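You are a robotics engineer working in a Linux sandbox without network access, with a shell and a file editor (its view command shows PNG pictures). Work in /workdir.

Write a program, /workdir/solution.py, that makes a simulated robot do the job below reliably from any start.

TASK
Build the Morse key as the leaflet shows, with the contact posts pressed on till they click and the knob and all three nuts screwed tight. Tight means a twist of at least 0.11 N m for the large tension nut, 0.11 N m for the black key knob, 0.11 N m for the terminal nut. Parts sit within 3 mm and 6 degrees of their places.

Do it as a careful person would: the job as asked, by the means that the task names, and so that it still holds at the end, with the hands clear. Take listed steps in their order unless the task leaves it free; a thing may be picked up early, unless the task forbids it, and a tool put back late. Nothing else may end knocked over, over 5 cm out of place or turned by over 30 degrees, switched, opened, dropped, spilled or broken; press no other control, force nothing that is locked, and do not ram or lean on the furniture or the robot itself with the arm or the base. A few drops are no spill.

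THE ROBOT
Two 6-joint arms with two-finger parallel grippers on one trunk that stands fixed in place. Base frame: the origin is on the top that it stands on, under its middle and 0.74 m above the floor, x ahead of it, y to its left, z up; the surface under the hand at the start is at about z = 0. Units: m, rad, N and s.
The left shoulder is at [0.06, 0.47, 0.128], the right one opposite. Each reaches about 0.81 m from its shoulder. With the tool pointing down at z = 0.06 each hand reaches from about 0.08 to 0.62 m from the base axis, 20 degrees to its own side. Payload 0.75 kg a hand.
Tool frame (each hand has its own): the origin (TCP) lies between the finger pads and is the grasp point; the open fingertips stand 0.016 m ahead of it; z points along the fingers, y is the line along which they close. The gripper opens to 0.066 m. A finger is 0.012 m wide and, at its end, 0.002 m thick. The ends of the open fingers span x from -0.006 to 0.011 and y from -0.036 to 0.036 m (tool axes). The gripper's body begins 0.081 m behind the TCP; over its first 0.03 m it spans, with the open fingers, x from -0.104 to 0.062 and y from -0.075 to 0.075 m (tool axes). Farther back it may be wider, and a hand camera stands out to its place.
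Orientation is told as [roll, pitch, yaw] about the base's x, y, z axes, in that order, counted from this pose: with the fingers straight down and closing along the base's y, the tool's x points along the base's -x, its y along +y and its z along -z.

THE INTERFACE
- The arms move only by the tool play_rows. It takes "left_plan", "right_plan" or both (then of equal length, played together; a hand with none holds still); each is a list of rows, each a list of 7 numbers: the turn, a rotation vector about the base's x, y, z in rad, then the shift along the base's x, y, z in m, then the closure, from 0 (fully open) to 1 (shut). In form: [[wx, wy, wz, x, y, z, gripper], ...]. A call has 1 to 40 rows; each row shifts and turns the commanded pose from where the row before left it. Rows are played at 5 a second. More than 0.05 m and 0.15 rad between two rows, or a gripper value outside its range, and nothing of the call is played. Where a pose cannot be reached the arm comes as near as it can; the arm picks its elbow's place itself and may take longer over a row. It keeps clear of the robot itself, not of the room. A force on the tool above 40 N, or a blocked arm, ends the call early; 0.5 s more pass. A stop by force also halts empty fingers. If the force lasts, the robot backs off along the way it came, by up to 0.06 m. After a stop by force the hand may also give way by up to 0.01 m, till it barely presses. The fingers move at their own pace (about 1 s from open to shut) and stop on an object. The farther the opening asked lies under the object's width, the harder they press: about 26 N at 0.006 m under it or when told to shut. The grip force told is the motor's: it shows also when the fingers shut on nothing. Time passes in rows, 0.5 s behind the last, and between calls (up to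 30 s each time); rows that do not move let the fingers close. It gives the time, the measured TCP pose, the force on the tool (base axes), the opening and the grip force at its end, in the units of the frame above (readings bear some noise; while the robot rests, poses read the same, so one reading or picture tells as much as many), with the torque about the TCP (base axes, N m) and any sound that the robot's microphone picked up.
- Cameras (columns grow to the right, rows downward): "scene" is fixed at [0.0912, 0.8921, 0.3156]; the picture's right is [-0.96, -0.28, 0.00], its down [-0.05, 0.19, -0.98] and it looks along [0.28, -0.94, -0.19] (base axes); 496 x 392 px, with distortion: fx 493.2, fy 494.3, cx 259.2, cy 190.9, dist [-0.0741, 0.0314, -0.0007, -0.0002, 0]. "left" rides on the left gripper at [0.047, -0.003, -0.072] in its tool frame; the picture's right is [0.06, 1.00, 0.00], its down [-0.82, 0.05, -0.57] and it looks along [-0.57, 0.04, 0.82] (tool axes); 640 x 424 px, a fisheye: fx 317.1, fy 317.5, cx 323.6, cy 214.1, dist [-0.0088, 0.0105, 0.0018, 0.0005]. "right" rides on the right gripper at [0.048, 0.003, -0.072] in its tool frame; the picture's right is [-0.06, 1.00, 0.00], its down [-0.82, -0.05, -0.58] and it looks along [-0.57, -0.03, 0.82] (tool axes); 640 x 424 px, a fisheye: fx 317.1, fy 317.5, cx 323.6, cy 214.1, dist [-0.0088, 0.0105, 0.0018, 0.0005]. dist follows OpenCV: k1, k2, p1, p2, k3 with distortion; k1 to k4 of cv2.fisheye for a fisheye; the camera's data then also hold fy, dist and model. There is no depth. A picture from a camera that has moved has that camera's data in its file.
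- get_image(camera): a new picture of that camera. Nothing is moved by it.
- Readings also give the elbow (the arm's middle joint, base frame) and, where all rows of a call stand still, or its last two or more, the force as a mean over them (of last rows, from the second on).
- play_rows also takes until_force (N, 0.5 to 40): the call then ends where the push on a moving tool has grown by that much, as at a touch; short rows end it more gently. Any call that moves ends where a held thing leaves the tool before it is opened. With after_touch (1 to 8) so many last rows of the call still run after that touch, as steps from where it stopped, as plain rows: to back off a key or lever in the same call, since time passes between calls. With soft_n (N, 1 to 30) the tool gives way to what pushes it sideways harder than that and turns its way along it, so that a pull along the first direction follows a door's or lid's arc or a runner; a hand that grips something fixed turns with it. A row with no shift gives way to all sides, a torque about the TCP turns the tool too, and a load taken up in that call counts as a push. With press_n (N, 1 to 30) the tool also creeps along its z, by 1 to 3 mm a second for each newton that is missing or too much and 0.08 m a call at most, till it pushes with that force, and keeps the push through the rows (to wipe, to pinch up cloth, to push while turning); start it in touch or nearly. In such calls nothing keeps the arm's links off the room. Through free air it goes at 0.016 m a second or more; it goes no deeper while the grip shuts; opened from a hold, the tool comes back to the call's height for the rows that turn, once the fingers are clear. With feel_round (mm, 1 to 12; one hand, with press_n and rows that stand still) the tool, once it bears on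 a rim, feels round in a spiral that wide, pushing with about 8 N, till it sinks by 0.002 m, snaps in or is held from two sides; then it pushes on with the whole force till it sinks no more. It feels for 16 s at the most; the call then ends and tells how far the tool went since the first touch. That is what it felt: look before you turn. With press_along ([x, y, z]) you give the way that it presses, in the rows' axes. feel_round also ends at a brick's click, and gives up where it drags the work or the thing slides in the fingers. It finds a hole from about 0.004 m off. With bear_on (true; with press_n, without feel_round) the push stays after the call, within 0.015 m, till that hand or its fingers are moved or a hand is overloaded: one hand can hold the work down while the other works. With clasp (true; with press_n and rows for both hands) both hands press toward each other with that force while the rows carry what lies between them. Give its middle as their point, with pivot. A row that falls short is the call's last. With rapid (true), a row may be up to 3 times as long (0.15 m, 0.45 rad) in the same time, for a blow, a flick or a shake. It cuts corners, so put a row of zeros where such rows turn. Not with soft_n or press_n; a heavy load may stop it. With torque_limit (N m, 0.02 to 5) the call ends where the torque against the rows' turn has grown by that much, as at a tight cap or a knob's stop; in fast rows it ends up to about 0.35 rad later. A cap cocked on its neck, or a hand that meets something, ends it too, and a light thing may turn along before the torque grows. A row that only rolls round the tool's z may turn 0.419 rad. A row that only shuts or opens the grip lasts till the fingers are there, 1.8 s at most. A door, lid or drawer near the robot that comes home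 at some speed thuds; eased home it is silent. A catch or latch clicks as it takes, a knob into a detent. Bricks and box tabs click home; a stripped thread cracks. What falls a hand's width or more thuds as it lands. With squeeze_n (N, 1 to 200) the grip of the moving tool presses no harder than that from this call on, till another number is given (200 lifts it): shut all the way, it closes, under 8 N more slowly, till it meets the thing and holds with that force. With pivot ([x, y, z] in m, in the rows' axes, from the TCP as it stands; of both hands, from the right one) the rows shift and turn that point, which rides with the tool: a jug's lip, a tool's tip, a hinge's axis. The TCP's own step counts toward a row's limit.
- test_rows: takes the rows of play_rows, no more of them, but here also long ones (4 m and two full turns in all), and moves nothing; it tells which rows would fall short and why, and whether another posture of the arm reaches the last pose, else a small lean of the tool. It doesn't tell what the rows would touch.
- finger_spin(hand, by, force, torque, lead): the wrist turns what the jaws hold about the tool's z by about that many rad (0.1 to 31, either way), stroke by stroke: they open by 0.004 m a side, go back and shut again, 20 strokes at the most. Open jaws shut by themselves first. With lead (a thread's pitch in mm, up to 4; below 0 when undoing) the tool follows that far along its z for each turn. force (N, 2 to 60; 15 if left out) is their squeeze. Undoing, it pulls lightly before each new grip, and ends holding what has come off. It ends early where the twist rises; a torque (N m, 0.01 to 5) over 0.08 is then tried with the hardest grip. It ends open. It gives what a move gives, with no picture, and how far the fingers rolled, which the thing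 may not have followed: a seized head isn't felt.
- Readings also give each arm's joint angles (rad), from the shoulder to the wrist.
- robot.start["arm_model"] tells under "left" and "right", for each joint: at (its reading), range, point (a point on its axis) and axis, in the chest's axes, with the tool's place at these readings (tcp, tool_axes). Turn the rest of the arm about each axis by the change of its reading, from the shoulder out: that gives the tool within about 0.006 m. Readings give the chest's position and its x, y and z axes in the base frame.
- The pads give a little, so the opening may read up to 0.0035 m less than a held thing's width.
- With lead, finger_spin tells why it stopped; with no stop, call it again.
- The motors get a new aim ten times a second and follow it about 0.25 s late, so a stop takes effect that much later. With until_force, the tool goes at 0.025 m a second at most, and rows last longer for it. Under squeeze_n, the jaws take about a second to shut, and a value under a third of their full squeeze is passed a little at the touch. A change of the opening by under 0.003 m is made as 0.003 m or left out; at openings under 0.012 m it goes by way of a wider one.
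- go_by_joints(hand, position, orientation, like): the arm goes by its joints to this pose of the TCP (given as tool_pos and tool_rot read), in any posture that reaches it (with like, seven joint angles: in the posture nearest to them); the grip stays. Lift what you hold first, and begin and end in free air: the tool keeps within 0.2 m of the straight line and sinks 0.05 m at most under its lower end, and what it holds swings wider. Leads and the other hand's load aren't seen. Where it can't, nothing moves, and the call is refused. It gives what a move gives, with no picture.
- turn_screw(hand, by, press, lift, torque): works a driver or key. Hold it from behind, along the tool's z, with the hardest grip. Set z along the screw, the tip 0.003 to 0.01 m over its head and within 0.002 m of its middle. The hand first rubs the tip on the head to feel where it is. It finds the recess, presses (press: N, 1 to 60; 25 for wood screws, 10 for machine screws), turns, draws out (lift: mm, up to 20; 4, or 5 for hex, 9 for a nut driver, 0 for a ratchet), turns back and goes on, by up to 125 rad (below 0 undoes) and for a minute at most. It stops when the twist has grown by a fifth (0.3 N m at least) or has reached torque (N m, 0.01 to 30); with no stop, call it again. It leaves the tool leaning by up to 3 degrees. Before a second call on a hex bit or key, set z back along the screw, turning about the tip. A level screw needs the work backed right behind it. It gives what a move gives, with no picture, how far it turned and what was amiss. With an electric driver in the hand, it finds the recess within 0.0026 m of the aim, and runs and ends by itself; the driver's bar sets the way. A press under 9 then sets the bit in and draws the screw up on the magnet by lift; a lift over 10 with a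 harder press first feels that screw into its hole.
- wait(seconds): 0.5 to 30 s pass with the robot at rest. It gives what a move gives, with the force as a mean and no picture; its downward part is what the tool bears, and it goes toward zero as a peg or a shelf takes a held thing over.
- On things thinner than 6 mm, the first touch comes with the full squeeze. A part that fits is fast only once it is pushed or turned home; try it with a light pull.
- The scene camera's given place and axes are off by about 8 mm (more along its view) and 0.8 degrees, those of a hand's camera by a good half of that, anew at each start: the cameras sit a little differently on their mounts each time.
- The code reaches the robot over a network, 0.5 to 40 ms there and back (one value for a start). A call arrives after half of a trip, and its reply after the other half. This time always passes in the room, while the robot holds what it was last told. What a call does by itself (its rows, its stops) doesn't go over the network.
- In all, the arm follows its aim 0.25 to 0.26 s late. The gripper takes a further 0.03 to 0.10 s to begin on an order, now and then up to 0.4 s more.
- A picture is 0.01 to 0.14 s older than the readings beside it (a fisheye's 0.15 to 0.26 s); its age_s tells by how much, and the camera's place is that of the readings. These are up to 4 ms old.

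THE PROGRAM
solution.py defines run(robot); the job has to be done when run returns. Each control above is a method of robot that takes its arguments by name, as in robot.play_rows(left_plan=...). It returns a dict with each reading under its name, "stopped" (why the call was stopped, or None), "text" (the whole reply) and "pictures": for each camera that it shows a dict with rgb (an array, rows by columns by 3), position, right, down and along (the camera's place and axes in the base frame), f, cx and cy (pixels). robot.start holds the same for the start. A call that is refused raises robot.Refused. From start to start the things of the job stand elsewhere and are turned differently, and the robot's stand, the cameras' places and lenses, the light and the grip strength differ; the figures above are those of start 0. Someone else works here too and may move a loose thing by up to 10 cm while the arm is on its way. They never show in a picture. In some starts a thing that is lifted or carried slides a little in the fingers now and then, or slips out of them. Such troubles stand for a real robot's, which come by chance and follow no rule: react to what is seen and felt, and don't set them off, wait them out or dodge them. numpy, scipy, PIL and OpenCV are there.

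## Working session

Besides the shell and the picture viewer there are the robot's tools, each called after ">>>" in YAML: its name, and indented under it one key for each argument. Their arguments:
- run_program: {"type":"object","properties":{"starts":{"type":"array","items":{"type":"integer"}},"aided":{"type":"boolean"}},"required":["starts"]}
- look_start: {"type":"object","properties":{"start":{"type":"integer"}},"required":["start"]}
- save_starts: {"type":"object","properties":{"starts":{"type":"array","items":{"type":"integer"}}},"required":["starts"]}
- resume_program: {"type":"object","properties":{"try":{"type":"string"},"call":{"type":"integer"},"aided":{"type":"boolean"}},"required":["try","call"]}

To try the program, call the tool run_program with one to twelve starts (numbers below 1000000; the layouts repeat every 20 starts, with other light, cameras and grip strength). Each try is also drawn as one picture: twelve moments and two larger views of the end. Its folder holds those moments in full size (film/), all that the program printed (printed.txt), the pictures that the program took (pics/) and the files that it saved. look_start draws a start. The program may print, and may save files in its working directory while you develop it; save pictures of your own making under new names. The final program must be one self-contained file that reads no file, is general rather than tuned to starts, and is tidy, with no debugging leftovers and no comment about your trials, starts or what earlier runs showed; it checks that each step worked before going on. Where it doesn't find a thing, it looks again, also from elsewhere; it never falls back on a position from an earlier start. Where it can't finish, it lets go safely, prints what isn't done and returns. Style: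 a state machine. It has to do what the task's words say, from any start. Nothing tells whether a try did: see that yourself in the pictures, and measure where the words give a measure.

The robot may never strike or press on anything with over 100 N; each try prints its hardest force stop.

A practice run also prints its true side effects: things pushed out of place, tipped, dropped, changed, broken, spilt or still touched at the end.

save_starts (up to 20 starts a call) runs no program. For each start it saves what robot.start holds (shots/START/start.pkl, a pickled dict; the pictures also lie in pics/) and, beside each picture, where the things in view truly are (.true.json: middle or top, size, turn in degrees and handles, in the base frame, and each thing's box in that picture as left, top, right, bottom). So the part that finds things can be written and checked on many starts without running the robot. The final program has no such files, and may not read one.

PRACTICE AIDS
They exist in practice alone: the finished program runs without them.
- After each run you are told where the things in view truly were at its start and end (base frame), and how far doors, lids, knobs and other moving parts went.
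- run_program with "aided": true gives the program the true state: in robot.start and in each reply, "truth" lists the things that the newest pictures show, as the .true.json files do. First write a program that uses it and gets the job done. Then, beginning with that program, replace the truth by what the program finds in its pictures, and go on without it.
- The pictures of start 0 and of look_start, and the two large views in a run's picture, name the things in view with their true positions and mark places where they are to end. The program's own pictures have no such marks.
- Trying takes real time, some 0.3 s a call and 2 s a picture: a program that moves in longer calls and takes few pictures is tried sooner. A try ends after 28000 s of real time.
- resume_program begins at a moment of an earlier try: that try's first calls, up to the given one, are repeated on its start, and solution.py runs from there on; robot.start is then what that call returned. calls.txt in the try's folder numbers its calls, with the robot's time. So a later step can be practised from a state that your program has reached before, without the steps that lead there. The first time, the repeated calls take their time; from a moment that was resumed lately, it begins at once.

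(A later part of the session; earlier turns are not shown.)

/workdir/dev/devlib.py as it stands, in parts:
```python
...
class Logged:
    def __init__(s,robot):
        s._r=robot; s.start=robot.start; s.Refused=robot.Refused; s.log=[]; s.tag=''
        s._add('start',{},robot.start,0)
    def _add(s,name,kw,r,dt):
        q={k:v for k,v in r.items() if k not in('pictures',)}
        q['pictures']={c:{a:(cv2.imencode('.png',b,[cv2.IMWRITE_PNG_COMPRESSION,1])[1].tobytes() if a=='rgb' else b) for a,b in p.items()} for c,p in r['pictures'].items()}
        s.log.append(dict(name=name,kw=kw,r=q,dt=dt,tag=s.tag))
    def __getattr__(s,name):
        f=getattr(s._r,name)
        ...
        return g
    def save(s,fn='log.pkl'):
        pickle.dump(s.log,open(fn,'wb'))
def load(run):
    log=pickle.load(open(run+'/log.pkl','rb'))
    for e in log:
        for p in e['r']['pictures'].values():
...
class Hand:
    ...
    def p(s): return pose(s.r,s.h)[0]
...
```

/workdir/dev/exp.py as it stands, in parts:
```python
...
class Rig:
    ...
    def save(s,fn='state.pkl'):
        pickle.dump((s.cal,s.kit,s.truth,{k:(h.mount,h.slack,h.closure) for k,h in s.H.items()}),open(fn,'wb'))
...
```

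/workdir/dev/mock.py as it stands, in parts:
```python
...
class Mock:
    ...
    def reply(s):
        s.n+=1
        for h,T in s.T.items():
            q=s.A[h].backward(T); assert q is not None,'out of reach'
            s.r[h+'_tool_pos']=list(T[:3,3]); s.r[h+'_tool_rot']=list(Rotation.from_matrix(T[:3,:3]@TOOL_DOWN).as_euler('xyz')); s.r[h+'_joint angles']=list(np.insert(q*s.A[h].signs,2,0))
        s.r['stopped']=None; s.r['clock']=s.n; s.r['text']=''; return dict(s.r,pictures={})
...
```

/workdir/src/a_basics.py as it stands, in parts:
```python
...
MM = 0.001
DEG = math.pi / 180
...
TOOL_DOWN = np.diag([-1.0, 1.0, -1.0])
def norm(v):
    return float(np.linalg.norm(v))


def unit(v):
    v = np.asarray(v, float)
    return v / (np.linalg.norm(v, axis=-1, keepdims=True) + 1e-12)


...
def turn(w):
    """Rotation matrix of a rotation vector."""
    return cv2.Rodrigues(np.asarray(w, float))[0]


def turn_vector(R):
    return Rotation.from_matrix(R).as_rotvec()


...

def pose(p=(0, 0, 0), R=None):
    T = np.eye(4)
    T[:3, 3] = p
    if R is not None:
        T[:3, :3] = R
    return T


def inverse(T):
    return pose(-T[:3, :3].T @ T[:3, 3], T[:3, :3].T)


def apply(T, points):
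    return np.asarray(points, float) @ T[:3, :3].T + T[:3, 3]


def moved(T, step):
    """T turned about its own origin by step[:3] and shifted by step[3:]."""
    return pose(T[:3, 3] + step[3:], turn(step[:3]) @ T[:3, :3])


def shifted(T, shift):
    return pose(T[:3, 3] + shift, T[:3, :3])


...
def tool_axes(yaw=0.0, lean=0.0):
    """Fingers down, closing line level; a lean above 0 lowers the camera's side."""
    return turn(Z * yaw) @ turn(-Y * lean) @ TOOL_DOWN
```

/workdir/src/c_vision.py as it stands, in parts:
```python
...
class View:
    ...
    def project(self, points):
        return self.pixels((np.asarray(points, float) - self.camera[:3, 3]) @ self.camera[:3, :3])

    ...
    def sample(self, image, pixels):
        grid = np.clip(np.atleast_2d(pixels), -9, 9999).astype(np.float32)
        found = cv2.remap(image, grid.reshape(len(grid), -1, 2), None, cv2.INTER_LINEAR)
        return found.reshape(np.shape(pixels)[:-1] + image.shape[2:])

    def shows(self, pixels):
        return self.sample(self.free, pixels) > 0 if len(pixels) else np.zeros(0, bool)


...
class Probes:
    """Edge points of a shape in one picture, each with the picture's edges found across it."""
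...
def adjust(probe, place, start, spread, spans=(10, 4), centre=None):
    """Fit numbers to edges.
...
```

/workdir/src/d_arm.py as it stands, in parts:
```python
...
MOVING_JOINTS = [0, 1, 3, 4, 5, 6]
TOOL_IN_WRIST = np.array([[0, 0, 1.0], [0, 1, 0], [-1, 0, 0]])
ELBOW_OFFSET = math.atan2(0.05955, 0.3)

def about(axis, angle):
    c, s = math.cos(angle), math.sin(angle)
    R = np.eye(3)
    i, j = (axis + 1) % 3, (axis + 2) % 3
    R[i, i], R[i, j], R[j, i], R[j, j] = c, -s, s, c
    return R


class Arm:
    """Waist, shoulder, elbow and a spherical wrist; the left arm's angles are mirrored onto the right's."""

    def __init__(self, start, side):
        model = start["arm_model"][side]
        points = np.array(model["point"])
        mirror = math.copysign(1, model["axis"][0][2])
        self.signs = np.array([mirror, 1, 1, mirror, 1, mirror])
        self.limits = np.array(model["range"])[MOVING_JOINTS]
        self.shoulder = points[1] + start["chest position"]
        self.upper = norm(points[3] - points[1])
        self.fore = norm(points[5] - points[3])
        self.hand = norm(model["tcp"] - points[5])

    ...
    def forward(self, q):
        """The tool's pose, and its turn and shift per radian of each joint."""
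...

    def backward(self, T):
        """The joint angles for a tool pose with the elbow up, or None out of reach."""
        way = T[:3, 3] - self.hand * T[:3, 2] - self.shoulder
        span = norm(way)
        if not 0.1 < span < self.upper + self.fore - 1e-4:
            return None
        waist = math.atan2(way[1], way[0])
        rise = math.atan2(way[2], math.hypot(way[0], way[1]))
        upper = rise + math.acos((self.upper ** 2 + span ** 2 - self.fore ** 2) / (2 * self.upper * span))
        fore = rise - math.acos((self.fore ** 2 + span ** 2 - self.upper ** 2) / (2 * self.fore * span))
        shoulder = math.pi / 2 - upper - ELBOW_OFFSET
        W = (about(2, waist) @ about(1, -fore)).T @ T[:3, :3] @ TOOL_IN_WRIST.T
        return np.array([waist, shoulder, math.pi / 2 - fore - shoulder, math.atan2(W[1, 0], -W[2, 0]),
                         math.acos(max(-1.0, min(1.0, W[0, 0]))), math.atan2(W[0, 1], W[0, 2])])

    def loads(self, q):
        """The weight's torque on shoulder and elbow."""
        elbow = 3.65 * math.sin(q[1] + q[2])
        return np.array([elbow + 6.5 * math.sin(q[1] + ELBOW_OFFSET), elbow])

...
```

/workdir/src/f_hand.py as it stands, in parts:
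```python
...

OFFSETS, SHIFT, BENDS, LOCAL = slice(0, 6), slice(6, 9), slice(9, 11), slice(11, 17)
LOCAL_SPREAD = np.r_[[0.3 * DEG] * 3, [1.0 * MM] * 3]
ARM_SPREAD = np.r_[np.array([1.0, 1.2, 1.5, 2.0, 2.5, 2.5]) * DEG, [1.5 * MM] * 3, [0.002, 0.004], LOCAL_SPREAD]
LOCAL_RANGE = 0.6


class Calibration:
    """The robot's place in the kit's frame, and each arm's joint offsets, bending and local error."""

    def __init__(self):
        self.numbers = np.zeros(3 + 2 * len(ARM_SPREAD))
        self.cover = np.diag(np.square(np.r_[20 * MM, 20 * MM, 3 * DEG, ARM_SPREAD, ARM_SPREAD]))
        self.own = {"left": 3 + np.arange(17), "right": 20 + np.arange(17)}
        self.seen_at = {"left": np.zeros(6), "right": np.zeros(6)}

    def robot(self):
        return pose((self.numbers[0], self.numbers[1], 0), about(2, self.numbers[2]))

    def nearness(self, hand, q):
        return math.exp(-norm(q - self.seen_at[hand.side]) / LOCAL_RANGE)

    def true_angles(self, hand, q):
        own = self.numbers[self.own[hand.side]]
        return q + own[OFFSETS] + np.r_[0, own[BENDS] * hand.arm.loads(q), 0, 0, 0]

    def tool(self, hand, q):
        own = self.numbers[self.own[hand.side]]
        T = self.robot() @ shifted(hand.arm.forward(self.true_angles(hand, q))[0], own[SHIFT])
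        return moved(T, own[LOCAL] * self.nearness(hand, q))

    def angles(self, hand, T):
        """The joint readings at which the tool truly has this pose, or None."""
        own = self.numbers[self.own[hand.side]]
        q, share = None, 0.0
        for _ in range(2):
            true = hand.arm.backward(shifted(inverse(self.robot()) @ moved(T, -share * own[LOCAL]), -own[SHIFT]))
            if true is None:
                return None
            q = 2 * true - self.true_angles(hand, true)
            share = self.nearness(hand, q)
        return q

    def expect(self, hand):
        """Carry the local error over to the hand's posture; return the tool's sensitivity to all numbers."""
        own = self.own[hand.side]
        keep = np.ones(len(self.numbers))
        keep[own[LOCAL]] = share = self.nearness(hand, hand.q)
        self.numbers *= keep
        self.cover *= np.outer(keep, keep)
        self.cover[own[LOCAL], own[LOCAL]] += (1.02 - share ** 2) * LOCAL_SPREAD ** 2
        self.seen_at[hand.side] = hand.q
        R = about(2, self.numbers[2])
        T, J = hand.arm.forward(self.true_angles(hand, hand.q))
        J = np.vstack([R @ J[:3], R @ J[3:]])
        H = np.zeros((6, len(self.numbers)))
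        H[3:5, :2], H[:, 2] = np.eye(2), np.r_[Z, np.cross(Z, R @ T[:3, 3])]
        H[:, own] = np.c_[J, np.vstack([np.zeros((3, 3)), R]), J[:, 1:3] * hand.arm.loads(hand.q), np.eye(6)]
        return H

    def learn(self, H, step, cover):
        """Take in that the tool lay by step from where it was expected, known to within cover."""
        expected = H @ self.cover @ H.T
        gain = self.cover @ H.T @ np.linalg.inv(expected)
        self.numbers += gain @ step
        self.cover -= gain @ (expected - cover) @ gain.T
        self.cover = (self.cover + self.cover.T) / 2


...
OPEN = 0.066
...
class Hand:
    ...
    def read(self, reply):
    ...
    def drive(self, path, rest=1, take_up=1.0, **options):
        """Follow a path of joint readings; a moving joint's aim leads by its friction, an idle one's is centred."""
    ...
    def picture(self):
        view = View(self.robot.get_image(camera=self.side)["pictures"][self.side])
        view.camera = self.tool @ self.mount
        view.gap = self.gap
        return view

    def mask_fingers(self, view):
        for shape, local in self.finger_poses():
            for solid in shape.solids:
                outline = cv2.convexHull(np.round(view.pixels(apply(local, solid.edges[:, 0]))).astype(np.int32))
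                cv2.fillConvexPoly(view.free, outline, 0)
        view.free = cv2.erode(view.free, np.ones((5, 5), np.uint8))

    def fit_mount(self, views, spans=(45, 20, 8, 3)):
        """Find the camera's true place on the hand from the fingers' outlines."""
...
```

```bash
cd /workdir
python - <<'E'
s=open('src/d_arm.py').read()
a=s.index('    def backward'); b=s.index('    def loads')
s=s[:a]+'''    def backward(self, T):
        """The joint angles, elbow up, for one tool pose or many; out of reach the elbow is straight."""
        way = T[..., :3, 3] - self.hand * T[..., :3, 2] - self.shoulder
        level = np.hypot(way[..., 0], way[..., 1])
        span = np.clip(np.hypot(level, way[..., 2]), 0.05, self.upper + self.fore - 1e-9)
        waist, rise = np.arctan2(way[..., 1], way[..., 0]), np.arctan2(way[..., 2], level)
        upper = rise + np.arccos((self.upper ** 2 + span ** 2 - self.fore ** 2) / (2 * self.upper * span))
        fore = rise - np.arccos((self.fore ** 2 + span ** 2 - self.upper ** 2) / (2 * self.fore * span))
        W = np.swapaxes(about(2, waist) @ about(1, -fore), -1, -2) @ T[..., :3, :3] @ TOOL_IN_WRIST.T
        return np.stack([waist, math.pi / 2 - upper - ELBOW_OFFSET, upper - fore + ELBOW_OFFSET,
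                         np.arctan2(W[..., 1, 0], -W[..., 2, 0]), np.arccos(np.clip(W[..., 0, 0], -1, 1)),
                         np.arctan2(W[..., 0, 1], W[..., 0, 2])], -1)

'''+s[b:]
a=s.index('def about'); b=s.index('class Arm')
s=s[:a]+s[b:]
s=s.replace('''        elbow = 3.65 * math.sin(q[1] + q[2])
        return np.array([elbow + 6.5 * math.sin(q[1] + ELBOW_OFFSET), elbow])''','''        elbow = 3.65 * np.sin(q[..., 1] + q[..., 2])
        return np.stack([elbow + 6.5 * np.sin(q[..., 1] + ELBOW_OFFSET), elbow], -1)''')
s=s.replace("        self.limits = np.array(model[\"range\"])[MOVING_JOINTS]\n","")
open('src/d_arm.py','w').write(s)

s=open('src/a_basics.py').read()
s=s.replace('''def turn_vector(R):''','''def about(axis, angle):
    """The rotation about a coordinate axis, for one angle or many."""
    i, j = (axis + 1) % 3, (axis + 2) % 3
    R = np.zeros(np.shape(angle) + (3, 3))
    R[..., axis, axis] = 1
    R[..., i, i] = R[..., j, j] = np.cos(angle)
    R[..., j, i] = np.sin(angle)
    R[..., i, j] = -R[..., j, i]
    return R


def turn_vector(R):''')
a=s.index('def pose('); b=s.index('def apply(')
s=s[:a]+'''def pose(p=(0, 0, 0), R=np.eye(3)):
    """One pose or many."""
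    T = np.zeros(np.broadcast_shapes(np.shape(p)[:-1], R.shape[:-2]) + (4, 4))
    T[..., :3, :3], T[..., :3, 3], T[..., 3, 3] = R, p, 1
    return T


def inverse(T):
    back = np.swapaxes(T[..., :3, :3], -1, -2)
    return pose(-(back @ T[..., :3, 3:])[..., 0], back)


'''+s[b:]
s=s.replace("return pose(T[:3, 3] + step[3:], turn(step[:3]) @ T[:3, :3])","return pose(T[..., :3, 3] + step[3:], turn(step[:3]) @ T[..., :3, :3])")
s=s.replace("return pose(T[:3, 3] + shift, T[:3, :3])","return pose(T[..., :3, 3] + shift, T[..., :3, :3])")
s=s.replace("return turn(Z * yaw) @ turn(-Y * lean) @ TOOL_DOWN","return about(2, yaw) @ about(1, -lean) @ TOOL_DOWN")
open('src/a_basics.py','w').write(s)

s=open('src/f_hand.py').read()
a=s.index('class Calibration'); b=s.index('    def learn')
s=s[:a]+'''class Calibration:
    """The places of robot and base in the board's frame, and each arm's joint offsets, bending and local error."""

    def __init__(self):
        self.numbers = np.zeros(6 + 2 * len(ARM_SPREAD))
        self.cover = np.diag(np.square(np.r_[25 * MM, 25 * MM, 3 * DEG, BASE_SPREAD, ARM_SPREAD, ARM_SPREAD]))
        self.own = {"left": 6 + np.arange(17), "right": 23 + np.arange(17)}
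        self.seen_at = {"left": np.zeros(6), "right": np.zeros(6)}

    def robot(self):
        return flat_pose(self.numbers[ROBOT_PLACE])

    def base(self):
        return flat_pose(self.numbers[BASE_PLACE])

    def doubt_base(self):
        """The base stands loose on the board, so any touch may have shifted it."""
        self.cover[BASE_PLACE, BASE_PLACE] += np.diag(BASE_SPREAD ** 2)

    def nearness(self, hand, q):
        return math.exp(-norm(q - self.seen_at[hand.side]) / LOCAL_RANGE)

    def true_angles(self, hand, q):
        own = self.numbers[self.own[hand.side]]
        true = q + own[OFFSETS]
        true[..., 1:3] += own[BENDS] * hand.arm.loads(q)
        return true

    def tool(self, hand, q):
        own = self.numbers[self.own[hand.side]]
        T = self.robot() @ shifted(hand.arm.forward(self.true_angles(hand, q))[0], own[SHIFT])
        return moved(T, own[LOCAL] * self.nearness(hand, q))

    def rough_angles(self, hand, T):
        """The joint readings for one pose or many, leaving the local error aside."""
        true = hand.arm.backward(shifted(inverse(self.robot()) @ T, -self.numbers[self.own[hand.side]][SHIFT]))
        return 2 * true - self.true_angles(hand, true)

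    def angles(self, hand, T):
        """The joint readings at which the tool truly has this pose."""
        local = self.numbers[self.own[hand.side]][LOCAL] * self.nearness(hand, self.rough_angles(hand, T))
        return self.rough_angles(hand, moved(T, -local))

    def expect(self, hand):
        """Carry the local error over to the hand's posture; return how tool and base depend on all numbers."""
        own = self.own[hand.side]
        keep = np.ones(len(self.numbers))
        keep[own[LOCAL]] = share = self.nearness(hand, hand.q)
        self.numbers *= keep
        self.cover *= np.outer(keep, keep)
        self.cover[own[LOCAL], own[LOCAL]] += (1.02 - share ** 2) * LOCAL_SPREAD ** 2
        self.seen_at[hand.side] = hand.q
        R = self.robot()[:3, :3]
        T, J = hand.arm.forward(self.true_angles(hand, hand.q))
        J = np.vstack([R @ J[:3], R @ J[3:]])
        H = np.zeros((9, len(self.numbers)))
        H[3:5, :2], H[:6, 2], H[6:, BASE_PLACE] = np.eye(2), np.r_[Z, np.cross(Z, R @ T[:3, 3])], np.eye(3)
        H[:6, own] = np.c_[J, np.vstack([np.zeros((3, 3)), R]), J[:, 1:3] * hand.arm.loads(hand.q), np.eye(6)]
        return H

'''+s[b:]
s=s.replace("OFFSETS, SHIFT,","ROBOT_PLACE, BASE_PLACE = slice(0, 3), slice(3, 6)\nOFFSETS, SHIFT,",1).replace("LOCAL_RANGE = 0.6","BASE_SPREAD = np.array([2.5 * MM, 2.5 * MM, 1.5 * DEG])\nLOCAL_RANGE = 0.6")
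s=s.replace("Take in that the tool lay by step from where it was expected","Take in that tool and base lay by step from where they were expected")
open('src/f_hand.py','w').write(s)
s=open('src/a_basics.py').read()
s=s.replace('''def inverse(T):''','''def flat_pose(place):
    """The pose for x, y and a turn about z."""
    return pose((place[0], place[1], 0), about(2, place[2]))


def inverse(T):''')
open('src/a_basics.py','w').write(s)
E
cat > src/g_scene.py <<'E'
# --------------------------------------------------------------------------
# Finding the kit, and the camera's pose from it
# --------------------------------------------------------------------------


def locate_board(views):
    """The board's x, y and turn in the frame of the cameras' poses, and how well the pictures agree with it."""
    cell, half = 0.005, 130
    axis = (np.arange(2 * half + 1) - half) * cell
    x, y = np.meshgrid(axis, axis, indexing="ij")
    green, dark = np.zeros(x.shape, np.float32), np.zeros(x.shape, np.float32)
    for view in views:
        pixels = view.project(np.stack([x + 0.35, y, np.full(x.shape, 0.015)], -1))
        shown = view.shows(pixels) & (np.abs(x) < 0.25)
        colour = view.sample(view.image, pixels) + 4
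        hue, light = np.log(colour[..., 1] / colour[..., 0]), np.log(colour.mean(-1))
        if shown.sum() > 200:
            green += shown * np.clip((hue - np.mean(np.percentile(hue[shown], (20, 90)))) / 0.08, -1, 1)
            dark += shown * np.clip((np.median(light[shown]) - light) / 0.4, 0, 1)
    best = (-np.inf, None)
    x, y = x[50:-50, 50:-50], y[50:-50, 50:-50]
    for angle in np.arange(-20, 21, 4) * DEG:
        along, across = np.abs(x * math.cos(angle) + y * math.sin(angle)), np.abs(y * math.cos(angle) - x * math.sin(angle))
        on_board = np.maximum(along - BOARD_HALF[0], across - BOARD_HALF[1])
        on_base = np.maximum(along - BASE_HALF[0], across - BASE_HALF[1])
        edge = np.sign(on_board) * (np.abs(on_board) < 0.04)
        spot = 3.0 * (on_base < 0) - 1.5 * ((on_base > 0) & (on_base < 0.04))
        score = sum(cv2.matchTemplate(image, pattern.astype(np.float32), cv2.TM_CCORR)
                    for image, pattern in ((green, edge), (dark, spot)))
        i, j = np.unravel_index(score.argmax(), score.shape)
        best = max(best, (score[i, j], (0.35 + (i - 50) * cell, (j - 50) * cell, angle)))
    return best[1], best[0] / len(views)


def register(hand, view, screens=()):
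    """Measure the poses of hand and base from a picture; screens are shapes that may hide the edges."""
    calibration = hand.calibration
    H = calibration.expect(hand)
    expected, tool, base = H @ calibration.cover @ H.T, hand.tool, calibration.numbers[BASE_PLACE].copy()
    variance = np.diag(expected)
    doubt = math.sqrt(variance[3:8].sum()) / max(0.08, view.camera[2, 3]) + math.sqrt(variance[:3].sum())
    spans = [span for span in (70, 30, 12) if span < 5 * doubt * view.focal[0]] + [6, 3]

    def place(x):
        local = inverse(moved(tool, x[:6]) @ hand.mount)
        return [local] + [local @ flat_pose(base + x[6:])] * 2

    def probe(poses, span):
        hiding = [(shape, poses[0] @ T) for shape, T in screens]
        return [Probes(view, BOARD, poses[0], span, greener_outside, hiding + [(BASE, poses[1])]),
                Probes(view, BASE, poses[1], span, darker_inside, hiding + [(FITTINGS, poses[1])]),
                Probes(view, FITTINGS, poses[1], span, brighter_inside, hiding, np.full(len(FITTINGS.edges), span < 15))]

    step, cover, support = adjust(probe, place, np.zeros(9), expected, spans)
    support = np.concatenate(support)
    sound = len(support) > 20 and support.mean() > 0.4
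    if sound:
        calibration.learn(H, step, cover)
    view.camera = hand.tool @ hand.mount
    view.step, view.support, view.cover = step, support, cover
    return sound
E
python - <<'E'
s=open('/workdir/dev/devlib.py').read()
s=s.replace("""        q['pictures']={c:{a:(cv2.imencode('.png',b,[cv2.IMWRITE_PNG_COMPRESSION,1])[1].tobytes() if a=='rgb' else b) for a,b in p.items()} for c,p in r['pictures'].items()}
        s.log.append(dict(name=name,kw=kw,r=q,dt=dt,tag=s.tag))""","""        q['pictures']={c:{a:(cv2.imencode('.png',b,[cv2.IMWRITE_PNG_COMPRESSION,1])[1].tobytes() if a=='rgb' else b) for a,b in p.items()} for c,p in r['pictures'].items()}
        e=dict(name=name,kw=kw,r=q,dt=dt,tag=s.tag); s.last=r; s.count+=1
        pickle.dump(e,s.file); s.file.flush()""")
s=s.replace("s.log=[]; s.tag=''","s.count=-1; s.tag=''; s.file=open('log.pkl','wb')")
s=s.replace("""    def save(s,fn='log.pkl'):
        pickle.dump(s.log,open(fn,'wb'))
def load(run):
    log=pickle.load(open(run+'/log.pkl','rb'))
""","""def load(run,pictures=True):
    log=[]; f=open(run+'/log.pkl','rb')
    while True:
        try: e=pickle.load(f)
        except Exception: break
        log+=e if isinstance(e,list) else [e]
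    if not pictures: return log
""")
open('/workdir/dev/devlib.py','w').write(s)
E
cat > solution.py <<'E'
import sys; sys.path.insert(0,'/workdir/dev')
from exp import *
def run(robot):
    robot=Logged(robot); cal=Calibration(); H={h:Hand(robot,h,cal) for h in('left','right')}; SG={'left':1,'right':-1}
    def go(h,T):
        for k in range(40):
            q=h.angles(T)
            if q[2]>.55: break
            T=shifted(T,.005*unit((apply(cal.robot(),h.arm.shoulder)-T[:3,3])*(1,1,0)))
        n=int(np.abs(q-h.q).sum()/.2)+1; h.drive([h.q+(q-h.q)*(k+1)/n for k in range(n)],rest=2)
    def shot(h,tag):
        robot.tag=tag; v=h.picture(); v.q=h.q; return v
    order=sorted(H,key=lambda s:-SG[s]*H[s].told[1,3]); V={}
    for s in order[::-1]: go(H[s],pose((.27,SG[s]*.22,.28),tool_axes()))
    for s,h in H.items(): V[s]=[shot(h,'over')]; print(h.fit_mount(V[s])); V[s][0].camera=h.tool@h.mount; h.mask_fingers(V[s][0])
    place,score=locate_board([V[s][0] for s in H]); print(place,score,[t['centre'] for t in robot.last['truth'] if 'board' in t['name']])
    T=inverse(flat_pose(place)); cal.numbers[:3]=T[0,3],T[1,3],-place[2]
    for s,h in H.items(): print(register(h,V[s][0]),V[s][0].support.mean().round(2),V[s][0].step[:6]*U)
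    for s,h in H.items():
        g=SG[s]; o=H['left' if s=='right' else 'right']; go(o,cal.robot()@pose((.27,-g*.42,.2),tool_axes()))
        for x,y,yaw,gap in((-.13,.17,0,.066),(-.01,.17,0,.04),(.11,.17,0,.066),(0,.07,-1.57,.02),(0,.19,-1.57,.066),(0,.31,-1.57,.066)):
            h.closure=1-gap/OPEN; go(h,pose((x,g*y,.15),tool_axes(g*yaw))); v=shot(h,'survey'); h.mask_fingers(v); print(s,register(h,v),len(v.support),v.support.mean().round(2),v.step[:6]*U,h.reply['stopped'])
E
python dev/mock.py runs/013_start1 | tail -4
```

```text
right False 511 0.06 [ 1.45 -0.42 -0.64 10.93  7.89  4.22] None
right False 883 0.06 [-0.86 -0.46  1.31 -4.72  0.15 -1.66] None
right False 931 0.08 [ 1.94  0.32 -0.28  1.55  0.32  5.68] None
mock ok 16
```

>>> run_program:
  starts: [0,1,4,5,6,8,10,11,12,14,18,19]
  aided: true

```text
start 0: the program ran to its end; ended at 48 s after 30 calls; force stops 0; side effects: none; picture: runs/019_start0/film.png
truly, at the start (base frame, m): brass bearing cradle middle [0.495, 0.172, 0.027], turned -175.0 degrees; coil spring middle [0.444, 0.303, 0.02], turned -106.0 degrees; brass key lever middle [0.475, -0.275, 0.021], turned -14.0 degrees; white bush middle [0.288, 0.225, 0.014], turned -96.0 degrees; brown finger plate middle [0.43, -0.21, 0.02], turned -90.0 degrees; green collar middle [0.325, 0.31, 0.015], turned 23.0 degrees; red collar middle [0.254, -0.087, 0.015], turned -18.0 degrees; contact post middle [0.407, 0.203, 0.017], turned -119.0 degrees; contact post middle [0.533, -0.01, 0.007], turned -57.0 degrees; large tension nut middle [0.342, 0.116, 0.017], turned -87.0 degrees; black key knob middle [0.346, -0.111, 0.024], turned 8.0 degrees; terminal nut middle [0.254, 0.148, 0.017], turned 58.0 degrees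; terminal nut middle [0.286, 0.304, 0.017], turned 135.0 degrees; morse key base middle [0.37, 0.03, 0.043], turned -90.0 degrees; beige job board middle [0.37, 0.03, 0.012], turned -90.0 degrees; duster middle [0.352, 0.501, 0.018], its own corners [[0.282, 0.476, 0.001], [0.23, 0.528, 0.007], [0.5, 0.507, 0.001], [0.378, 0.386, 0.001]], 28% lying open
truly, at the end (base frame, m): brass bearing cradle middle [0.495, 0.172, 0.027], turned -175.0 degrees; coil spring middle [0.444, 0.303, 0.02], turned -106.0 degrees; brass key lever middle [0.475, -0.275, 0.021], turned -14.0 degrees; white bush middle [0.288, 0.225, 0.014], turned -96.0 degrees; brown finger plate middle [0.43, -0.21, 0.02], turned -90.0 degrees; green collar middle [0.325, 0.31, 0.015], turned 23.0 degrees; red collar middle [0.254, -0.087, 0.015], turned -18.0 degrees; contact post middle [0.407, 0.203, 0.017], turned -119.0 degrees; contact post middle [0.533, -0.01, 0.007], turned -57.0 degrees; large tension nut middle [0.342, 0.116, 0.017], turned -87.0 degrees; black key knob middle [0.346, -0.111, 0.024], turned 8.0 degrees; terminal nut middle [0.254, 0.148, 0.017], turned 58.0 degrees; terminal nut middle [0.286, 0.304, 0.017], turned 135.0 degrees; duster middle [0.352, 0.501, 0.018], its own corners [[0.282, 0.476, 0.001], [0.23, 0.528, 0.007], [0.5, 0.507, 0.001], [0.378, 0.386, 0.001]], 28% lying open; morse key base middle [0.37, 0.03, 0.043], turned -90.0 degrees; beige job board middle [0.37, 0.03, 0.012], turned -90.0 degrees
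0.8048861599948697
0.7965470971843432
(np.float64(0.375), np.float64(0.025), np.float64(0.0)) 3884.1545 [[0.37, 0.03, 0.012]]
True 0.63 [-0.13  1.52 -2.72 12.36 -4.26  1.24]
True 0.67 [ 1.05  1.04  4.53  1.23 -1.96 -1.53]
left True 271 0.65 [ 0.13 -0.29 -0.8  -2.44 -1.66  0.93] None
left True 794 0.6 [-0.46 -0.09  0.66 -0.59  1.15  0.67] None
left True 439 0.56 [ 0.32  1.72  0.21  1.99 -4.09 -1.69] None
left True 540 0.55 [-0.22  0.15  0.1  -0.57  0.34  2.4 ] None
left True 884 0.56 [ 0.24  0.61 -0.04  1.69 -0.82 -0.03] None
left True 934 0.58 [ 0.06  0.41 -0.09  1.18 -0.77 -0.05] None
right True 252 0.6 [-0.39 -0.15  0.22 -0.72  1.76  1.4 ] None
right True 608 0.64 [ 0.36 -0.05 -0.07 -0.23 -3.23 -0.47] None
right True 442 0.61 [-0.39  1.71 -0.23  2.04  1.63 -2.72] None
right True 524 0.61 [ 0.43 -0.05  0.2  -0.84 -0.88  0.78] None
right True 880 0.61 [-0.04  0.23 -0.02  0.96  1.21  1.23] None
right True 934 0.61 [-0.08  0.28  0.07  1.25  0.45  0.22] None

start 1: the program ran to its end; ended at 46 s after 30 calls; force stops 0; side effects: none; picture: runs/019_start1/film.png
truly, at the start (base frame, m): brass bearing cradle middle [0.438, 0.136, 0.027], turned 74.0 degrees; coil spring middle [0.297, -0.236, 0.02], turned 11.0 degrees; brass key lever middle [0.388, -0.361, 0.022], turned -32.0 degrees; white bush middle [0.165, -0.109, 0.007], turned 104.0 degrees; brown finger plate middle [0.38, -0.31, 0.02], turned -90.0 degrees; green collar middle [0.398, 0.213, 0.015], turned -169.0 degrees; red collar middle [0.199, -0.28, 0.015], turned -31.0 degrees; contact post middle [0.433, -0.002, 0.017], turned -95.0 degrees; contact post middle [0.472, 0.018, 0.007], turned -135.0 degrees; large tension nut middle [0.292, -0.185, 0.017], turned 28.0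 degrees; black key knob middle [0.29, -0.31, 0.024], turned -90.0 degrees; terminal nut middle [0.193, -0.031, 0.017], turned -147.0 degrees; terminal nut middle [0.217, 0.188, 0.017], turned 117.0 degrees; morse key base middle [0.32, -0.07, 0.043], turned -90.0 degrees; beige job board middle [0.32, -0.07, 0.012], turned -90.0 degrees; morse key leaflet middle [0.589, -0.074, 0.133], turned -90.0 degrees
truly, at the end (base frame, m): brass bearing cradle middle [0.438, 0.136, 0.027], turned 74.0 degrees; coil spring middle [0.297, -0.236, 0.02], turned 11.0 degrees; brass key lever middle [0.388, -0.361, 0.022], turned -32.0 degrees; white bush middle [0.165, -0.109, 0.007], turned 104.0 degrees; brown finger plate middle [0.38, -0.31, 0.02], turned -90.0 degrees; green collar middle [0.398, 0.213, 0.015], turned -169.0 degrees; red collar middle [0.199, -0.28, 0.015], turned -31.0 degrees; contact post middle [0.433, -0.002, 0.017], turned -95.0 degrees; contact post middle [0.472, 0.018, 0.007], turned -135.0 degrees; large tension nut middle [0.292, -0.185, 0.017], turned 28.0 degrees; black key knob middle [0.29, -0.31, 0.024], turned -90.0 degrees; terminal nut middle [0.193, -0.031, 0.017], turned -147.0 degrees; terminal nut middle [0.217, 0.188, 0.017], turned 117.0 degrees; duster middle [0.302, 0.401, 0.018], its own corners [[0.232, 0.376, 0.001], [0.18, 0.428, 0.007], [0.45, 0.406, 0.001], [0.328, 0.286, 0.001]], 28% lying open; morse key base middle [0.32, -0.07, 0.043], turned -90.0 degrees; beige job board middle [0.32, -0.07, 0.012], turned -90.0 degrees
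0.8889679190767651
0.8376449549182134
(np.float64(0.31999999999999995), np.float64(-0.06), np.float64(-0.06981317007977318)) 3318.4849 [[0.32, -0.07, 0.012]]
True 0.67 [-2.41  0.49 -4.6  18.4   8.63  1.98]
True 0.62 [ -0.01  -1.63  -0.19 -16.88  -3.97  -2.1 ]
left True 275 0.62 [-0.05 -0.25 -0.28 -1.67  0.87  0.31] None
left True 733 0.58 [-0.16 -0.21 -0.02 -0.12  2.38 -1.18] None
left True 365 0.69 [ 0.38  1.25  0.3   1.35 -0.68 -1.51] None
left True 534 0.58 [-0.3  -0.05 -0.02 -0.56  0.19  0.94] None
left True 885 0.61 [ 0.08  0.19  0.04  0.93 -1.1   0.2 ] None
left True 938 0.63 [ 0.03  0.14 -0.07  0.1   0.78  0.09] None
right True 256 0.63 [-0.47 -0.12  0.13  2.21  1.92 -1.94] None
right True 780 0.64 [ 0.6   0.13 -0.03  0.96 -3.01 -0.88] None
right True 442 0.61 [-0.03  1.22  0.01  2.4   3.7  -2.77] None
right True 504 0.62 [-0.05  0.1   0.14 -0.19 -1.53  0.47] None
right True 879 0.59 [ 0.02  0.27 -0.09  1.08 -0.35  0.6 ] None
right True 931 0.59 [ 0.11  0.4  -0.03  1.79  2.03  0.58] None

start 4: the program ran to its end; ended at 46 s after 30 calls; force stops 0; side effects: none; picture: runs/019_start4/film.png
truly, at the start (base frame, m): brass bearing cradle middle [0.455, 0.136, 0.027], turned -73.0 degrees; coil spring middle [0.297, 0.201, 0.02], turned -179.0 degrees; brass key lever middle [0.468, -0.303, 0.025], turned 163.0 degrees; white bush middle [0.334, 0.175, 0.014], turned -54.0 degrees; brown finger plate middle [0.43, -0.31, 0.02], turned -90.0 degrees; green collar middle [0.373, 0.203, 0.015], turned -178.0 degrees; red collar middle [0.302, -0.275, 0.015], turned 127.0 degrees; contact post middle [0.483, -0.032, 0.017], turned 148.0 degrees; contact post middle [0.485, -0.201, 0.017], turned 66.0 degrees; large tension nut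 middle [0.24, 0.049, 0.017], turned -166.0 degrees; black key knob middle [0.363, -0.211, 0.024], turned -165.0 degrees; terminal nut middle [0.249, -0.099, 0.017], turned 55.0 degrees; terminal nut middle [0.198, -0.032, 0.007], turned 124.0 degrees; morse key base middle [0.37, -0.07, 0.043], turned -90.0 degrees; beige job board middle [0.37, -0.07, 0.012], turned -90.0 degrees; morse key leaflet middle [0.642, -0.087, 0.133], turned -90.0 degrees
truly, at the end (base frame, m): brass bearing cradle middle [0.455, 0.136, 0.027], turned -73.0 degrees; coil spring middle [0.297, 0.201, 0.02], turned -179.0 degrees; brass key lever middle [0.468, -0.303, 0.025], turned 163.0 degrees; white bush middle [0.334, 0.175, 0.014], turned -54.0 degrees; brown finger plate middle [0.43, -0.31, 0.02], turned -90.0 degrees; green collar middle [0.373, 0.203, 0.015], turned -178.0 degrees; red collar middle [0.302, -0.275, 0.015], turned 127.0 degrees; contact post middle [0.483, -0.032, 0.017], turned 148.0 degrees; contact post middle [0.485, -0.201, 0.017], turned 66.0 degrees; large tension nut middle [0.24, 0.049, 0.017], turned -166.0 degrees; black key knob middle [0.363, -0.211, 0.024], turned -165.0 degrees; terminal nut middle [0.249, -0.099, 0.017], turned 55.0 degrees; terminal nut middle [0.198, -0.032, 0.007], turned 124.0 degrees; duster middle [0.352, 0.401, 0.018], its own corners [[0.282, 0.376, 0.001], [0.23, 0.428, 0.007], [0.5, 0.406, 0.001], [0.378, 0.286, 0.001]], 28% lying open; morse key base middle [0.37, -0.07, 0.043], turned -90.0 degrees; beige job board middle [0.37, -0.07, 0.012], turned -90.0 degrees
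0.8966782414153701
0.8653379685946867
(np.float64(0.375), np.float64(-0.08), np.float64(0.0)) 3723.4214 [[0.37, -0.07, 0.012]]
True 0.71 [ 0.85 -0.68 -2.   11.26 -3.82 -2.48]
True 0.58 [ 1.54  1.06  1.97  5.53 -8.8  -2.12]
left True 275 0.65 [ 0.43 -0.02 -0.22 -0.61 -1.19  3.23] None
left True 622 0.59 [ 0.1   0.21  0.21 -0.06  0.01 -1.2 ] None
left True 376 0.68 [ 0.59  1.47  0.17  1.63 -1.11 -2.95] None
left True 507 0.61 [-0.06  0.11  0.04 -1.26  0.73  0.81] None
left True 883 0.62 [ 0.18  0.24  0.02  1.72 -2.43  0.33] None
left True 937 0.64 [ 0.05  0.02 -0.03  0.45  0.29  0.69] None
right True 327 0.55 [-0.07 -0.1   0.13  0.4   0.2   0.14] None
right True 551 0.6 [ 0.56  0.1  -0.04  0.72  0.41  0.47] None
right True 374 0.54 [-0.08  1.4  -0.19  2.25  4.51 -2.47] None
right True 513 0.6 [-0.19  0.15  0.25 -0.31  0.21  2.53] None
right True 884 0.58 [-0.27  0.35 -0.12  1.15  0.11  0.8 ] None
right True 938 0.58 [-0.16  0.47  0.02  1.05  0.9   0.61] None

start 5: the program ran to its end; ended at 44 s after 30 calls; force stops 0; side effects: none; picture: runs/019_start5/film.png
truly, at the start (base frame, m): brass bearing cradle middle [0.379, 0.148, 0.027], turned 62.0 degrees; coil spring middle [0.303, 0.133, 0.02], turned -58.0 degrees; brass key lever middle [0.312, -0.245, 0.03], turned -90.0 degrees; white bush middle [0.277, 0.2, 0.014], turned -74.0 degrees; brown finger plate middle [0.38, -0.31, 0.02], turned -90.0 degrees; green collar middle [0.281, 0.066, 0.015], turned -95.0 degrees; red collar middle [0.157, -0.148, 0.005], turned 160.0 degrees; contact post middle [0.469, -0.191, 0.01], turned 12.0 degrees; contact post middle [0.491, -0.128, 0.007], turned -22.0 degrees; large tension nut middle [0.184, -0.059, 0.017], turned 28.0 degrees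; black key knob middle [0.445, -0.315, 0.024], turned 16.0 degrees; terminal nut middle [0.233, 0.075, 0.017], turned 87.0 degrees; terminal nut middle [0.216, -0.1, 0.017], turned -61.0 degrees; morse key base middle [0.32, -0.07, 0.043], turned -90.0 degrees; beige job board middle [0.32, -0.07, 0.012], turned -90.0 degrees; morse key leaflet middle [0.599, -0.072, 0.133], turned -90.0 degrees
truly, at the end (base frame, m): brass bearing cradle middle [0.379, 0.148, 0.027], turned 62.0 degrees; coil spring middle [0.303, 0.133, 0.02], turned -58.0 degrees; brass key lever middle [0.312, -0.245, 0.03], turned -90.0 degrees; white bush middle [0.277, 0.2, 0.014], turned -74.0 degrees; brown finger plate middle [0.38, -0.31, 0.02], turned -90.0 degrees; green collar middle [0.281, 0.066, 0.015], turned -95.0 degrees; red collar middle [0.157, -0.148, 0.005], turned 160.0 degrees; contact post middle [0.469, -0.191, 0.01], turned 12.0 degrees; contact post middle [0.491, -0.128, 0.007], turned -22.0 degrees; large tension nut middle [0.184, -0.059, 0.017], turned 28.0 degrees; black key knob middle [0.445, -0.315, 0.024], turned 16.0 degrees; terminal nut middle [0.233, 0.075, 0.017], turned 87.0 degrees; terminal nut middle [0.216, -0.1, 0.017], turned -61.0 degrees; duster middle [0.302, 0.401, 0.018], its own corners [[0.232, 0.376, 0.001], [0.18, 0.428, 0.007], [0.45, 0.407, 0.001], [0.328, 0.286, 0.001]], 28% lying open; morse key base middle [0.32, -0.07, 0.043], turned -90.0 degrees; beige job board middle [0.32, -0.07, 0.012], turned -90.0 degrees
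0.8892710136793488
0.8229982390441316
(np.float64(0.31999999999999995), np.float64(-0.05), np.float64(-0.06981317007977318)) 3672.9424 [[0.32, -0.07, 0.012]]
True 0.66 [-2.89  2.17 -1.77 16.96 19.29  3.24]
True 0.65 [ -3.06  -0.29   0.76 -24.94 -16.22  -0.34]
left True 264 0.6 [-0.19 -0.32 -0.26 -6.28  1.91 -0.82] None
left True 699 0.6 [-0.51 -0.38  0.05 -0.6   1.81 -0.23] None
left True 375 0.65 [ 0.4   1.27  0.24  1.69 -1.48 -2.26] None
left True 528 0.61 [-0.27 -0.17 -0.07 -0.15  0.39  0.77] None
left True 883 0.6 [-0.03  0.01  0.05  0.46 -1.2  -0.16] None
left True 937 0.6 [-0.07  0.07 -0.04  0.34  1.06 -0.36] None
right True 273 0.58 [-0.3  -0.43  0.67  1.22  4.   -1.03] None
right True 763 0.63 [ 0.38 -0.08  0.12  0.51 -1.24 -1.72] None
right True 408 0.67 [-0.16  0.91 -0.04  2.17  3.34 -2.78] None
right True 535 0.63 [ 0.31  0.19  0.18 -0.29 -1.15  1.63] None
right True 885 0.59 [-0.19  0.38  0.01  0.86  0.04 -0.56] None
right True 933 0.61 [-0.31  0.44  0.04  1.74  2.12 -0.34] None

start 6: the program ran to its end; ended at 45 s after 30 calls; force stops 0; side effects: none; picture: runs/019_start6/film.png
truly, at the start (base frame, m): brass bearing cradle middle [0.439, 0.149, 0.027], turned -132.0 degrees; coil spring middle [0.309, -0.221, 0.02], turned 128.0 degrees; brass key lever middle [0.424, -0.312, 0.022], turned -3.0 degrees; white bush middle [0.189, 0.127, 0.014], turned 92.0 degrees; brown finger plate middle [0.38, -0.31, 0.02], turned -90.0 degrees; green collar middle [0.225, 0.18, 0.015], turned -34.0 degrees; red collar middle [0.257, -0.369, 0.015], turned 140.0 degrees; contact post middle [0.47, -0.002, 0.007], turned -10.0 degrees; contact post middle [0.438, -0.049, 0.017], turned -146.0 degrees; large tension nut middle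 [0.295, -0.164, 0.017], turned -176.0 degrees; black key knob middle [0.297, -0.292, 0.024], turned -75.0 degrees; terminal nut middle [0.198, -0.039, 0.017], turned 2.0 degrees; terminal nut middle [0.16, 0.084, 0.008], turned 90.0 degrees; morse key base middle [0.32, -0.07, 0.043], turned -90.0 degrees; beige job board middle [0.32, -0.07, 0.012], turned -90.0 degrees; morse key leaflet middle [0.585, -0.07, 0.133], turned -90.0 degrees
truly, at the end (base frame, m): brass bearing cradle middle [0.439, 0.149, 0.027], turned -132.0 degrees; coil spring middle [0.309, -0.221, 0.02], turned 128.0 degrees; brass key lever middle [0.424, -0.312, 0.022], turned -3.0 degrees; white bush middle [0.189, 0.127, 0.014], turned 92.0 degrees; brown finger plate middle [0.38, -0.31, 0.02], turned -90.0 degrees; green collar middle [0.225, 0.18, 0.015], turned -34.0 degrees; red collar middle [0.257, -0.369, 0.015], turned 140.0 degrees; contact post middle [0.47, -0.002, 0.007], turned -10.0 degrees; contact post middle [0.438, -0.049, 0.017], turned -146.0 degrees; large tension nut middle [0.295, -0.164, 0.017], turned -176.0 degrees; black key knob middle [0.297, -0.292, 0.024], turned -75.0 degrees; terminal nut middle [0.198, -0.039, 0.017], turned 2.0 degrees; terminal nut middle [0.16, 0.084, 0.008], turned 90.0 degrees; duster middle [0.302, 0.401, 0.018], its own corners [[0.232, 0.376, 0.001], [0.18, 0.428, 0.007], [0.45, 0.406, 0.001], [0.328, 0.286, 0.001]], 28% lying open; morse key base middle [0.32, -0.07, 0.043], turned -90.0 degrees; beige job board middle [0.32, -0.07, 0.012], turned -90.0 degrees
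0.9006065714848127
0.8654096840758662
(np.float64(0.33499999999999996), np.float64(-0.07), np.float64(0.0)) 3860.15 [[0.32, -0.07, 0.012]]
True 0.67 [-1.18  4.83  0.84 16.81  6.5   0.15]
True 0.62 [  0.61   1.94   0.44 -16.76 -16.49  -1.22]
left True 263 0.62 [ 0.41 -0.33  0.06 -2.8  -2.55 -0.97] None
left True 762 0.59 [-0.2  -0.21  0.05 -0.53  2.33  0.49] None
left True 396 0.62 [ 0.31  1.33  0.26  1.66 -0.54 -1.28] None
left True 518 0.61 [-0.15 -0.19 -0.06 -0.39  0.1   0.9 ] None
left True 882 0.59 [ 0.03  0.26  0.27  0.54 -1.06 -0.42] None
left True 935 0.61 [-0.02  0.03 -0.16 -1.12  0.96 -0.3 ] None
right True 286 0.58 [-0.37 -0.23  0.09 -1.12  3.12  0.17] None
right True 761 0.59 [ 0.66  0.05  0.05  0.63 -1.   -0.79] None
right True 405 0.6 [-0.02  1.24 -0.09  2.01  5.04 -2.2 ] None
right True 538 0.61 [-0.07 -0.09  0.18 -1.56 -0.62  1.5 ] None
right True 887 0.56 [-0.15  0.25 -0.15  1.88  1.01  0.57] None
right True 907 0.56 [-0.03  0.43  0.05  1.91  1.23  0.21] None

start 8: the program ran to its end; ended at 46 s after 30 calls; force stops 0; side effects: none; picture: runs/019_start8/film.png
truly, at the start (base frame, m): brass bearing cradle middle [0.421, 0.159, 0.027], turned -20.0 degrees; coil spring middle [0.195, 0.275, 0.02], turned 150.0 degrees; brass key lever middle [0.312, -0.145, 0.03], turned -90.0 degrees; white bush middle [0.272, 0.258, 0.014], turned -26.0 degrees; brown finger plate middle [0.38, -0.21, 0.02], turned -90.0 degrees; green collar middle [0.392, 0.34, 0.005], turned 176.0 degrees; red collar middle [0.226, -0.212, 0.015], turned -76.0 degrees; contact post middle [0.478, 0.106, 0.007], turned 3.0 degrees; contact post middle [0.415, -0.142, 0.017], turned -42.0 degrees; large tension nut middle [0.165, 0.084, 0.01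], turned -81.0 degrees; black key knob middle [0.286, -0.241, 0.024], turned 75.0 degrees; terminal nut middle [0.323, 0.142, 0.017], turned -30.0 degrees; terminal nut middle [0.276, -0.097, 0.017], turned 144.0 degrees; morse key base middle [0.32, 0.03, 0.043], turned -90.0 degrees; beige job board middle [0.32, 0.03, 0.012], turned -90.0 degrees; morse key leaflet middle [0.587, -0.006, 0.133], turned -89.0 degrees
truly, at the end (base frame, m): brass bearing cradle middle [0.421, 0.159, 0.027], turned -20.0 degrees; coil spring middle [0.195, 0.275, 0.02], turned 150.0 degrees; brass key lever middle [0.312, -0.145, 0.03], turned -90.0 degrees; white bush middle [0.272, 0.258, 0.014], turned -26.0 degrees; brown finger plate middle [0.38, -0.21, 0.02], turned -90.0 degrees; green collar middle [0.392, 0.34, 0.005], turned 176.0 degrees; red collar middle [0.226, -0.212, 0.015], turned -76.0 degrees; contact post middle [0.478, 0.106, 0.007], turned 3.0 degrees; contact post middle [0.415, -0.142, 0.017], turned -42.0 degrees; large tension nut middle [0.165, 0.084, 0.01], turned -81.0 degrees; black key knob middle [0.286, -0.241, 0.024], turned 75.0 degrees; terminal nut middle [0.323, 0.142, 0.017], turned -30.0 degrees; terminal nut middle [0.276, -0.097, 0.017], turned 144.0 degrees; duster middle [0.302, 0.501, 0.018], its own corners [[0.232, 0.476, 0.001], [0.18, 0.528, 0.007], [0.45, 0.507, 0.001], [0.328, 0.386, 0.001]], 28% lying open; morse key base middle [0.32, 0.03, 0.043], turned -90.0 degrees; beige job board middle [0.32, 0.03, 0.012], turned -90.0 degrees
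0.878279535970303
0.8935959922059658
(np.float64(0.31999999999999995), np.float64(0.025), np.float64(-0.06981317007977318)) 3527.664 [[0.32, 0.03, 0.012]]
True 0.69 [ 0.34  2.28 -1.74 16.54  5.06  1.88]
True 0.67 [ -0.46  -1.47  -1.4  -28.65  -7.79  -3.21]
left True 273 0.64 [ 0.11 -0.42 -0.26 -1.05 -1.86  1.34] None
left True 691 0.66 [-0.47  0.02  0.01 -1.71 -0.95  1.42] None
left True 399 0.71 [ 0.27  1.2   0.18  0.83 -4.12 -0.88] None
left True 528 0.66 [-0.05  0.05  0.05 -0.57 -0.17  3.16] None
left True 884 0.63 [ 0.19  0.41  0.06  0.7  -0.54 -0.23] None
left True 936 0.67 [ 0.2   0.46 -0.05  0.81 -0.88 -0.92] None
right True 257 0.62 [-0.55 -0.14  0.1  -0.86  2.14  1.92] None
right True 719 0.64 [ 0.06  0.12  0.01 -0.36  1.21  0.34] None
right True 392 0.67 [-0.35  1.05 -0.21  1.5   2.75 -1.08] None
right True 492 0.63 [ 0.12 -0.18  0.16 -1.51 -0.13  1.8 ] None
right True 880 0.63 [-0.13  0.2  -0.08  0.65  0.95  0.44] None
right True 932 0.65 [-0.15  0.18 -0.04  1.79  0.56  0.8 ] None

start 10: the program ran to its end; ended at 46 s after 30 calls; force stops 0; side effects: none; picture: runs/019_start10/film.png
truly, at the start (base frame, m): brass bearing cradle middle [0.396, 0.216, 0.027], turned -90.0 degrees; coil spring middle [0.252, 0.148, 0.02], turned -53.0 degrees; brass key lever middle [0.469, -0.28, 0.02], turned 55.0 degrees; white bush middle [0.257, 0.084, 0.014], turned -96.0 degrees; brown finger plate middle [0.43, -0.21, 0.02], turned -90.0 degrees; green collar middle [0.356, 0.112, 0.015], turned -123.0 degrees; red collar middle [0.218, -0.039, 0.007], turned 90.0 degrees; contact post middle [0.473, -0.089, 0.017], turned 134.0 degrees; contact post middle [0.474, 0.041, 0.017], turned 58.0 degrees; large tension nut middle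 [0.35, -0.086, 0.017], turned -117.0 degrees; black key knob middle [0.359, -0.212, 0.024], turned 120.0 degrees; terminal nut middle [0.345, 0.186, 0.017], turned 108.0 degrees; terminal nut middle [0.305, 0.309, 0.017], turned 71.0 degrees; morse key base middle [0.37, 0.03, 0.043], turned -90.0 degrees; beige job board middle [0.37, 0.03, 0.012], turned -90.0 degrees; duster middle [0.352, 0.501, 0.018], its own corners [[0.282, 0.476, 0.001], [0.23, 0.528, 0.007], [0.5, 0.507, 0.001], [0.378, 0.386, 0.001]], 28% lying open
truly, at the end (base frame, m): brass bearing cradle middle [0.396, 0.216, 0.027], turned -90.0 degrees; coil spring middle [0.252, 0.148, 0.02], turned -53.0 degrees; brass key lever middle [0.469, -0.28, 0.02], turned 55.0 degrees; white bush middle [0.257, 0.084, 0.014], turned -96.0 degrees; brown finger plate middle [0.43, -0.21, 0.02], turned -90.0 degrees; green collar middle [0.356, 0.112, 0.015], turned -123.0 degrees; red collar middle [0.218, -0.039, 0.007], turned 90.0 degrees; contact post middle [0.473, -0.089, 0.017], turned 134.0 degrees; contact post middle [0.474, 0.041, 0.017], turned 58.0 degrees; large tension nut middle [0.35, -0.086, 0.017], turned -117.0 degrees; black key knob middle [0.359, -0.212, 0.024], turned 120.0 degrees; terminal nut middle [0.345, 0.186, 0.017], turned 108.0 degrees; terminal nut middle [0.305, 0.309, 0.017], turned 71.0 degrees; duster middle [0.352, 0.501, 0.018], its own corners [[0.282, 0.476, 0.001], [0.23, 0.528, 0.007], [0.5, 0.507, 0.001], [0.378, 0.386, 0.001]], 28% lying open; morse key base middle [0.37, 0.03, 0.043], turned -90.0 degrees; beige job board middle [0.37, 0.03, 0.012], turned -90.0 degrees
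0.8444418007068826
0.8508990373836789
(np.float64(0.365), np.float64(0.03), np.float64(-0.06981317007977318)) 3400.1846 [[0.37, 0.03, 0.012]]
True 0.64 [ 0.27  2.44 -4.93 13.86 11.15  1.65]
True 0.66 [ -1.98  -3.12   1.53 -19.22  -2.99  -2.27]
left True 262 0.69 [ 0.14 -0.27 -0.19 -0.56 -2.01  1.51] None
left True 796 0.61 [-0.31  0.21  0.13 -0.52 -0.34  1.89] None
left True 450 0.57 [ 0.3   1.68  0.19  1.81 -3.23 -1.69] None
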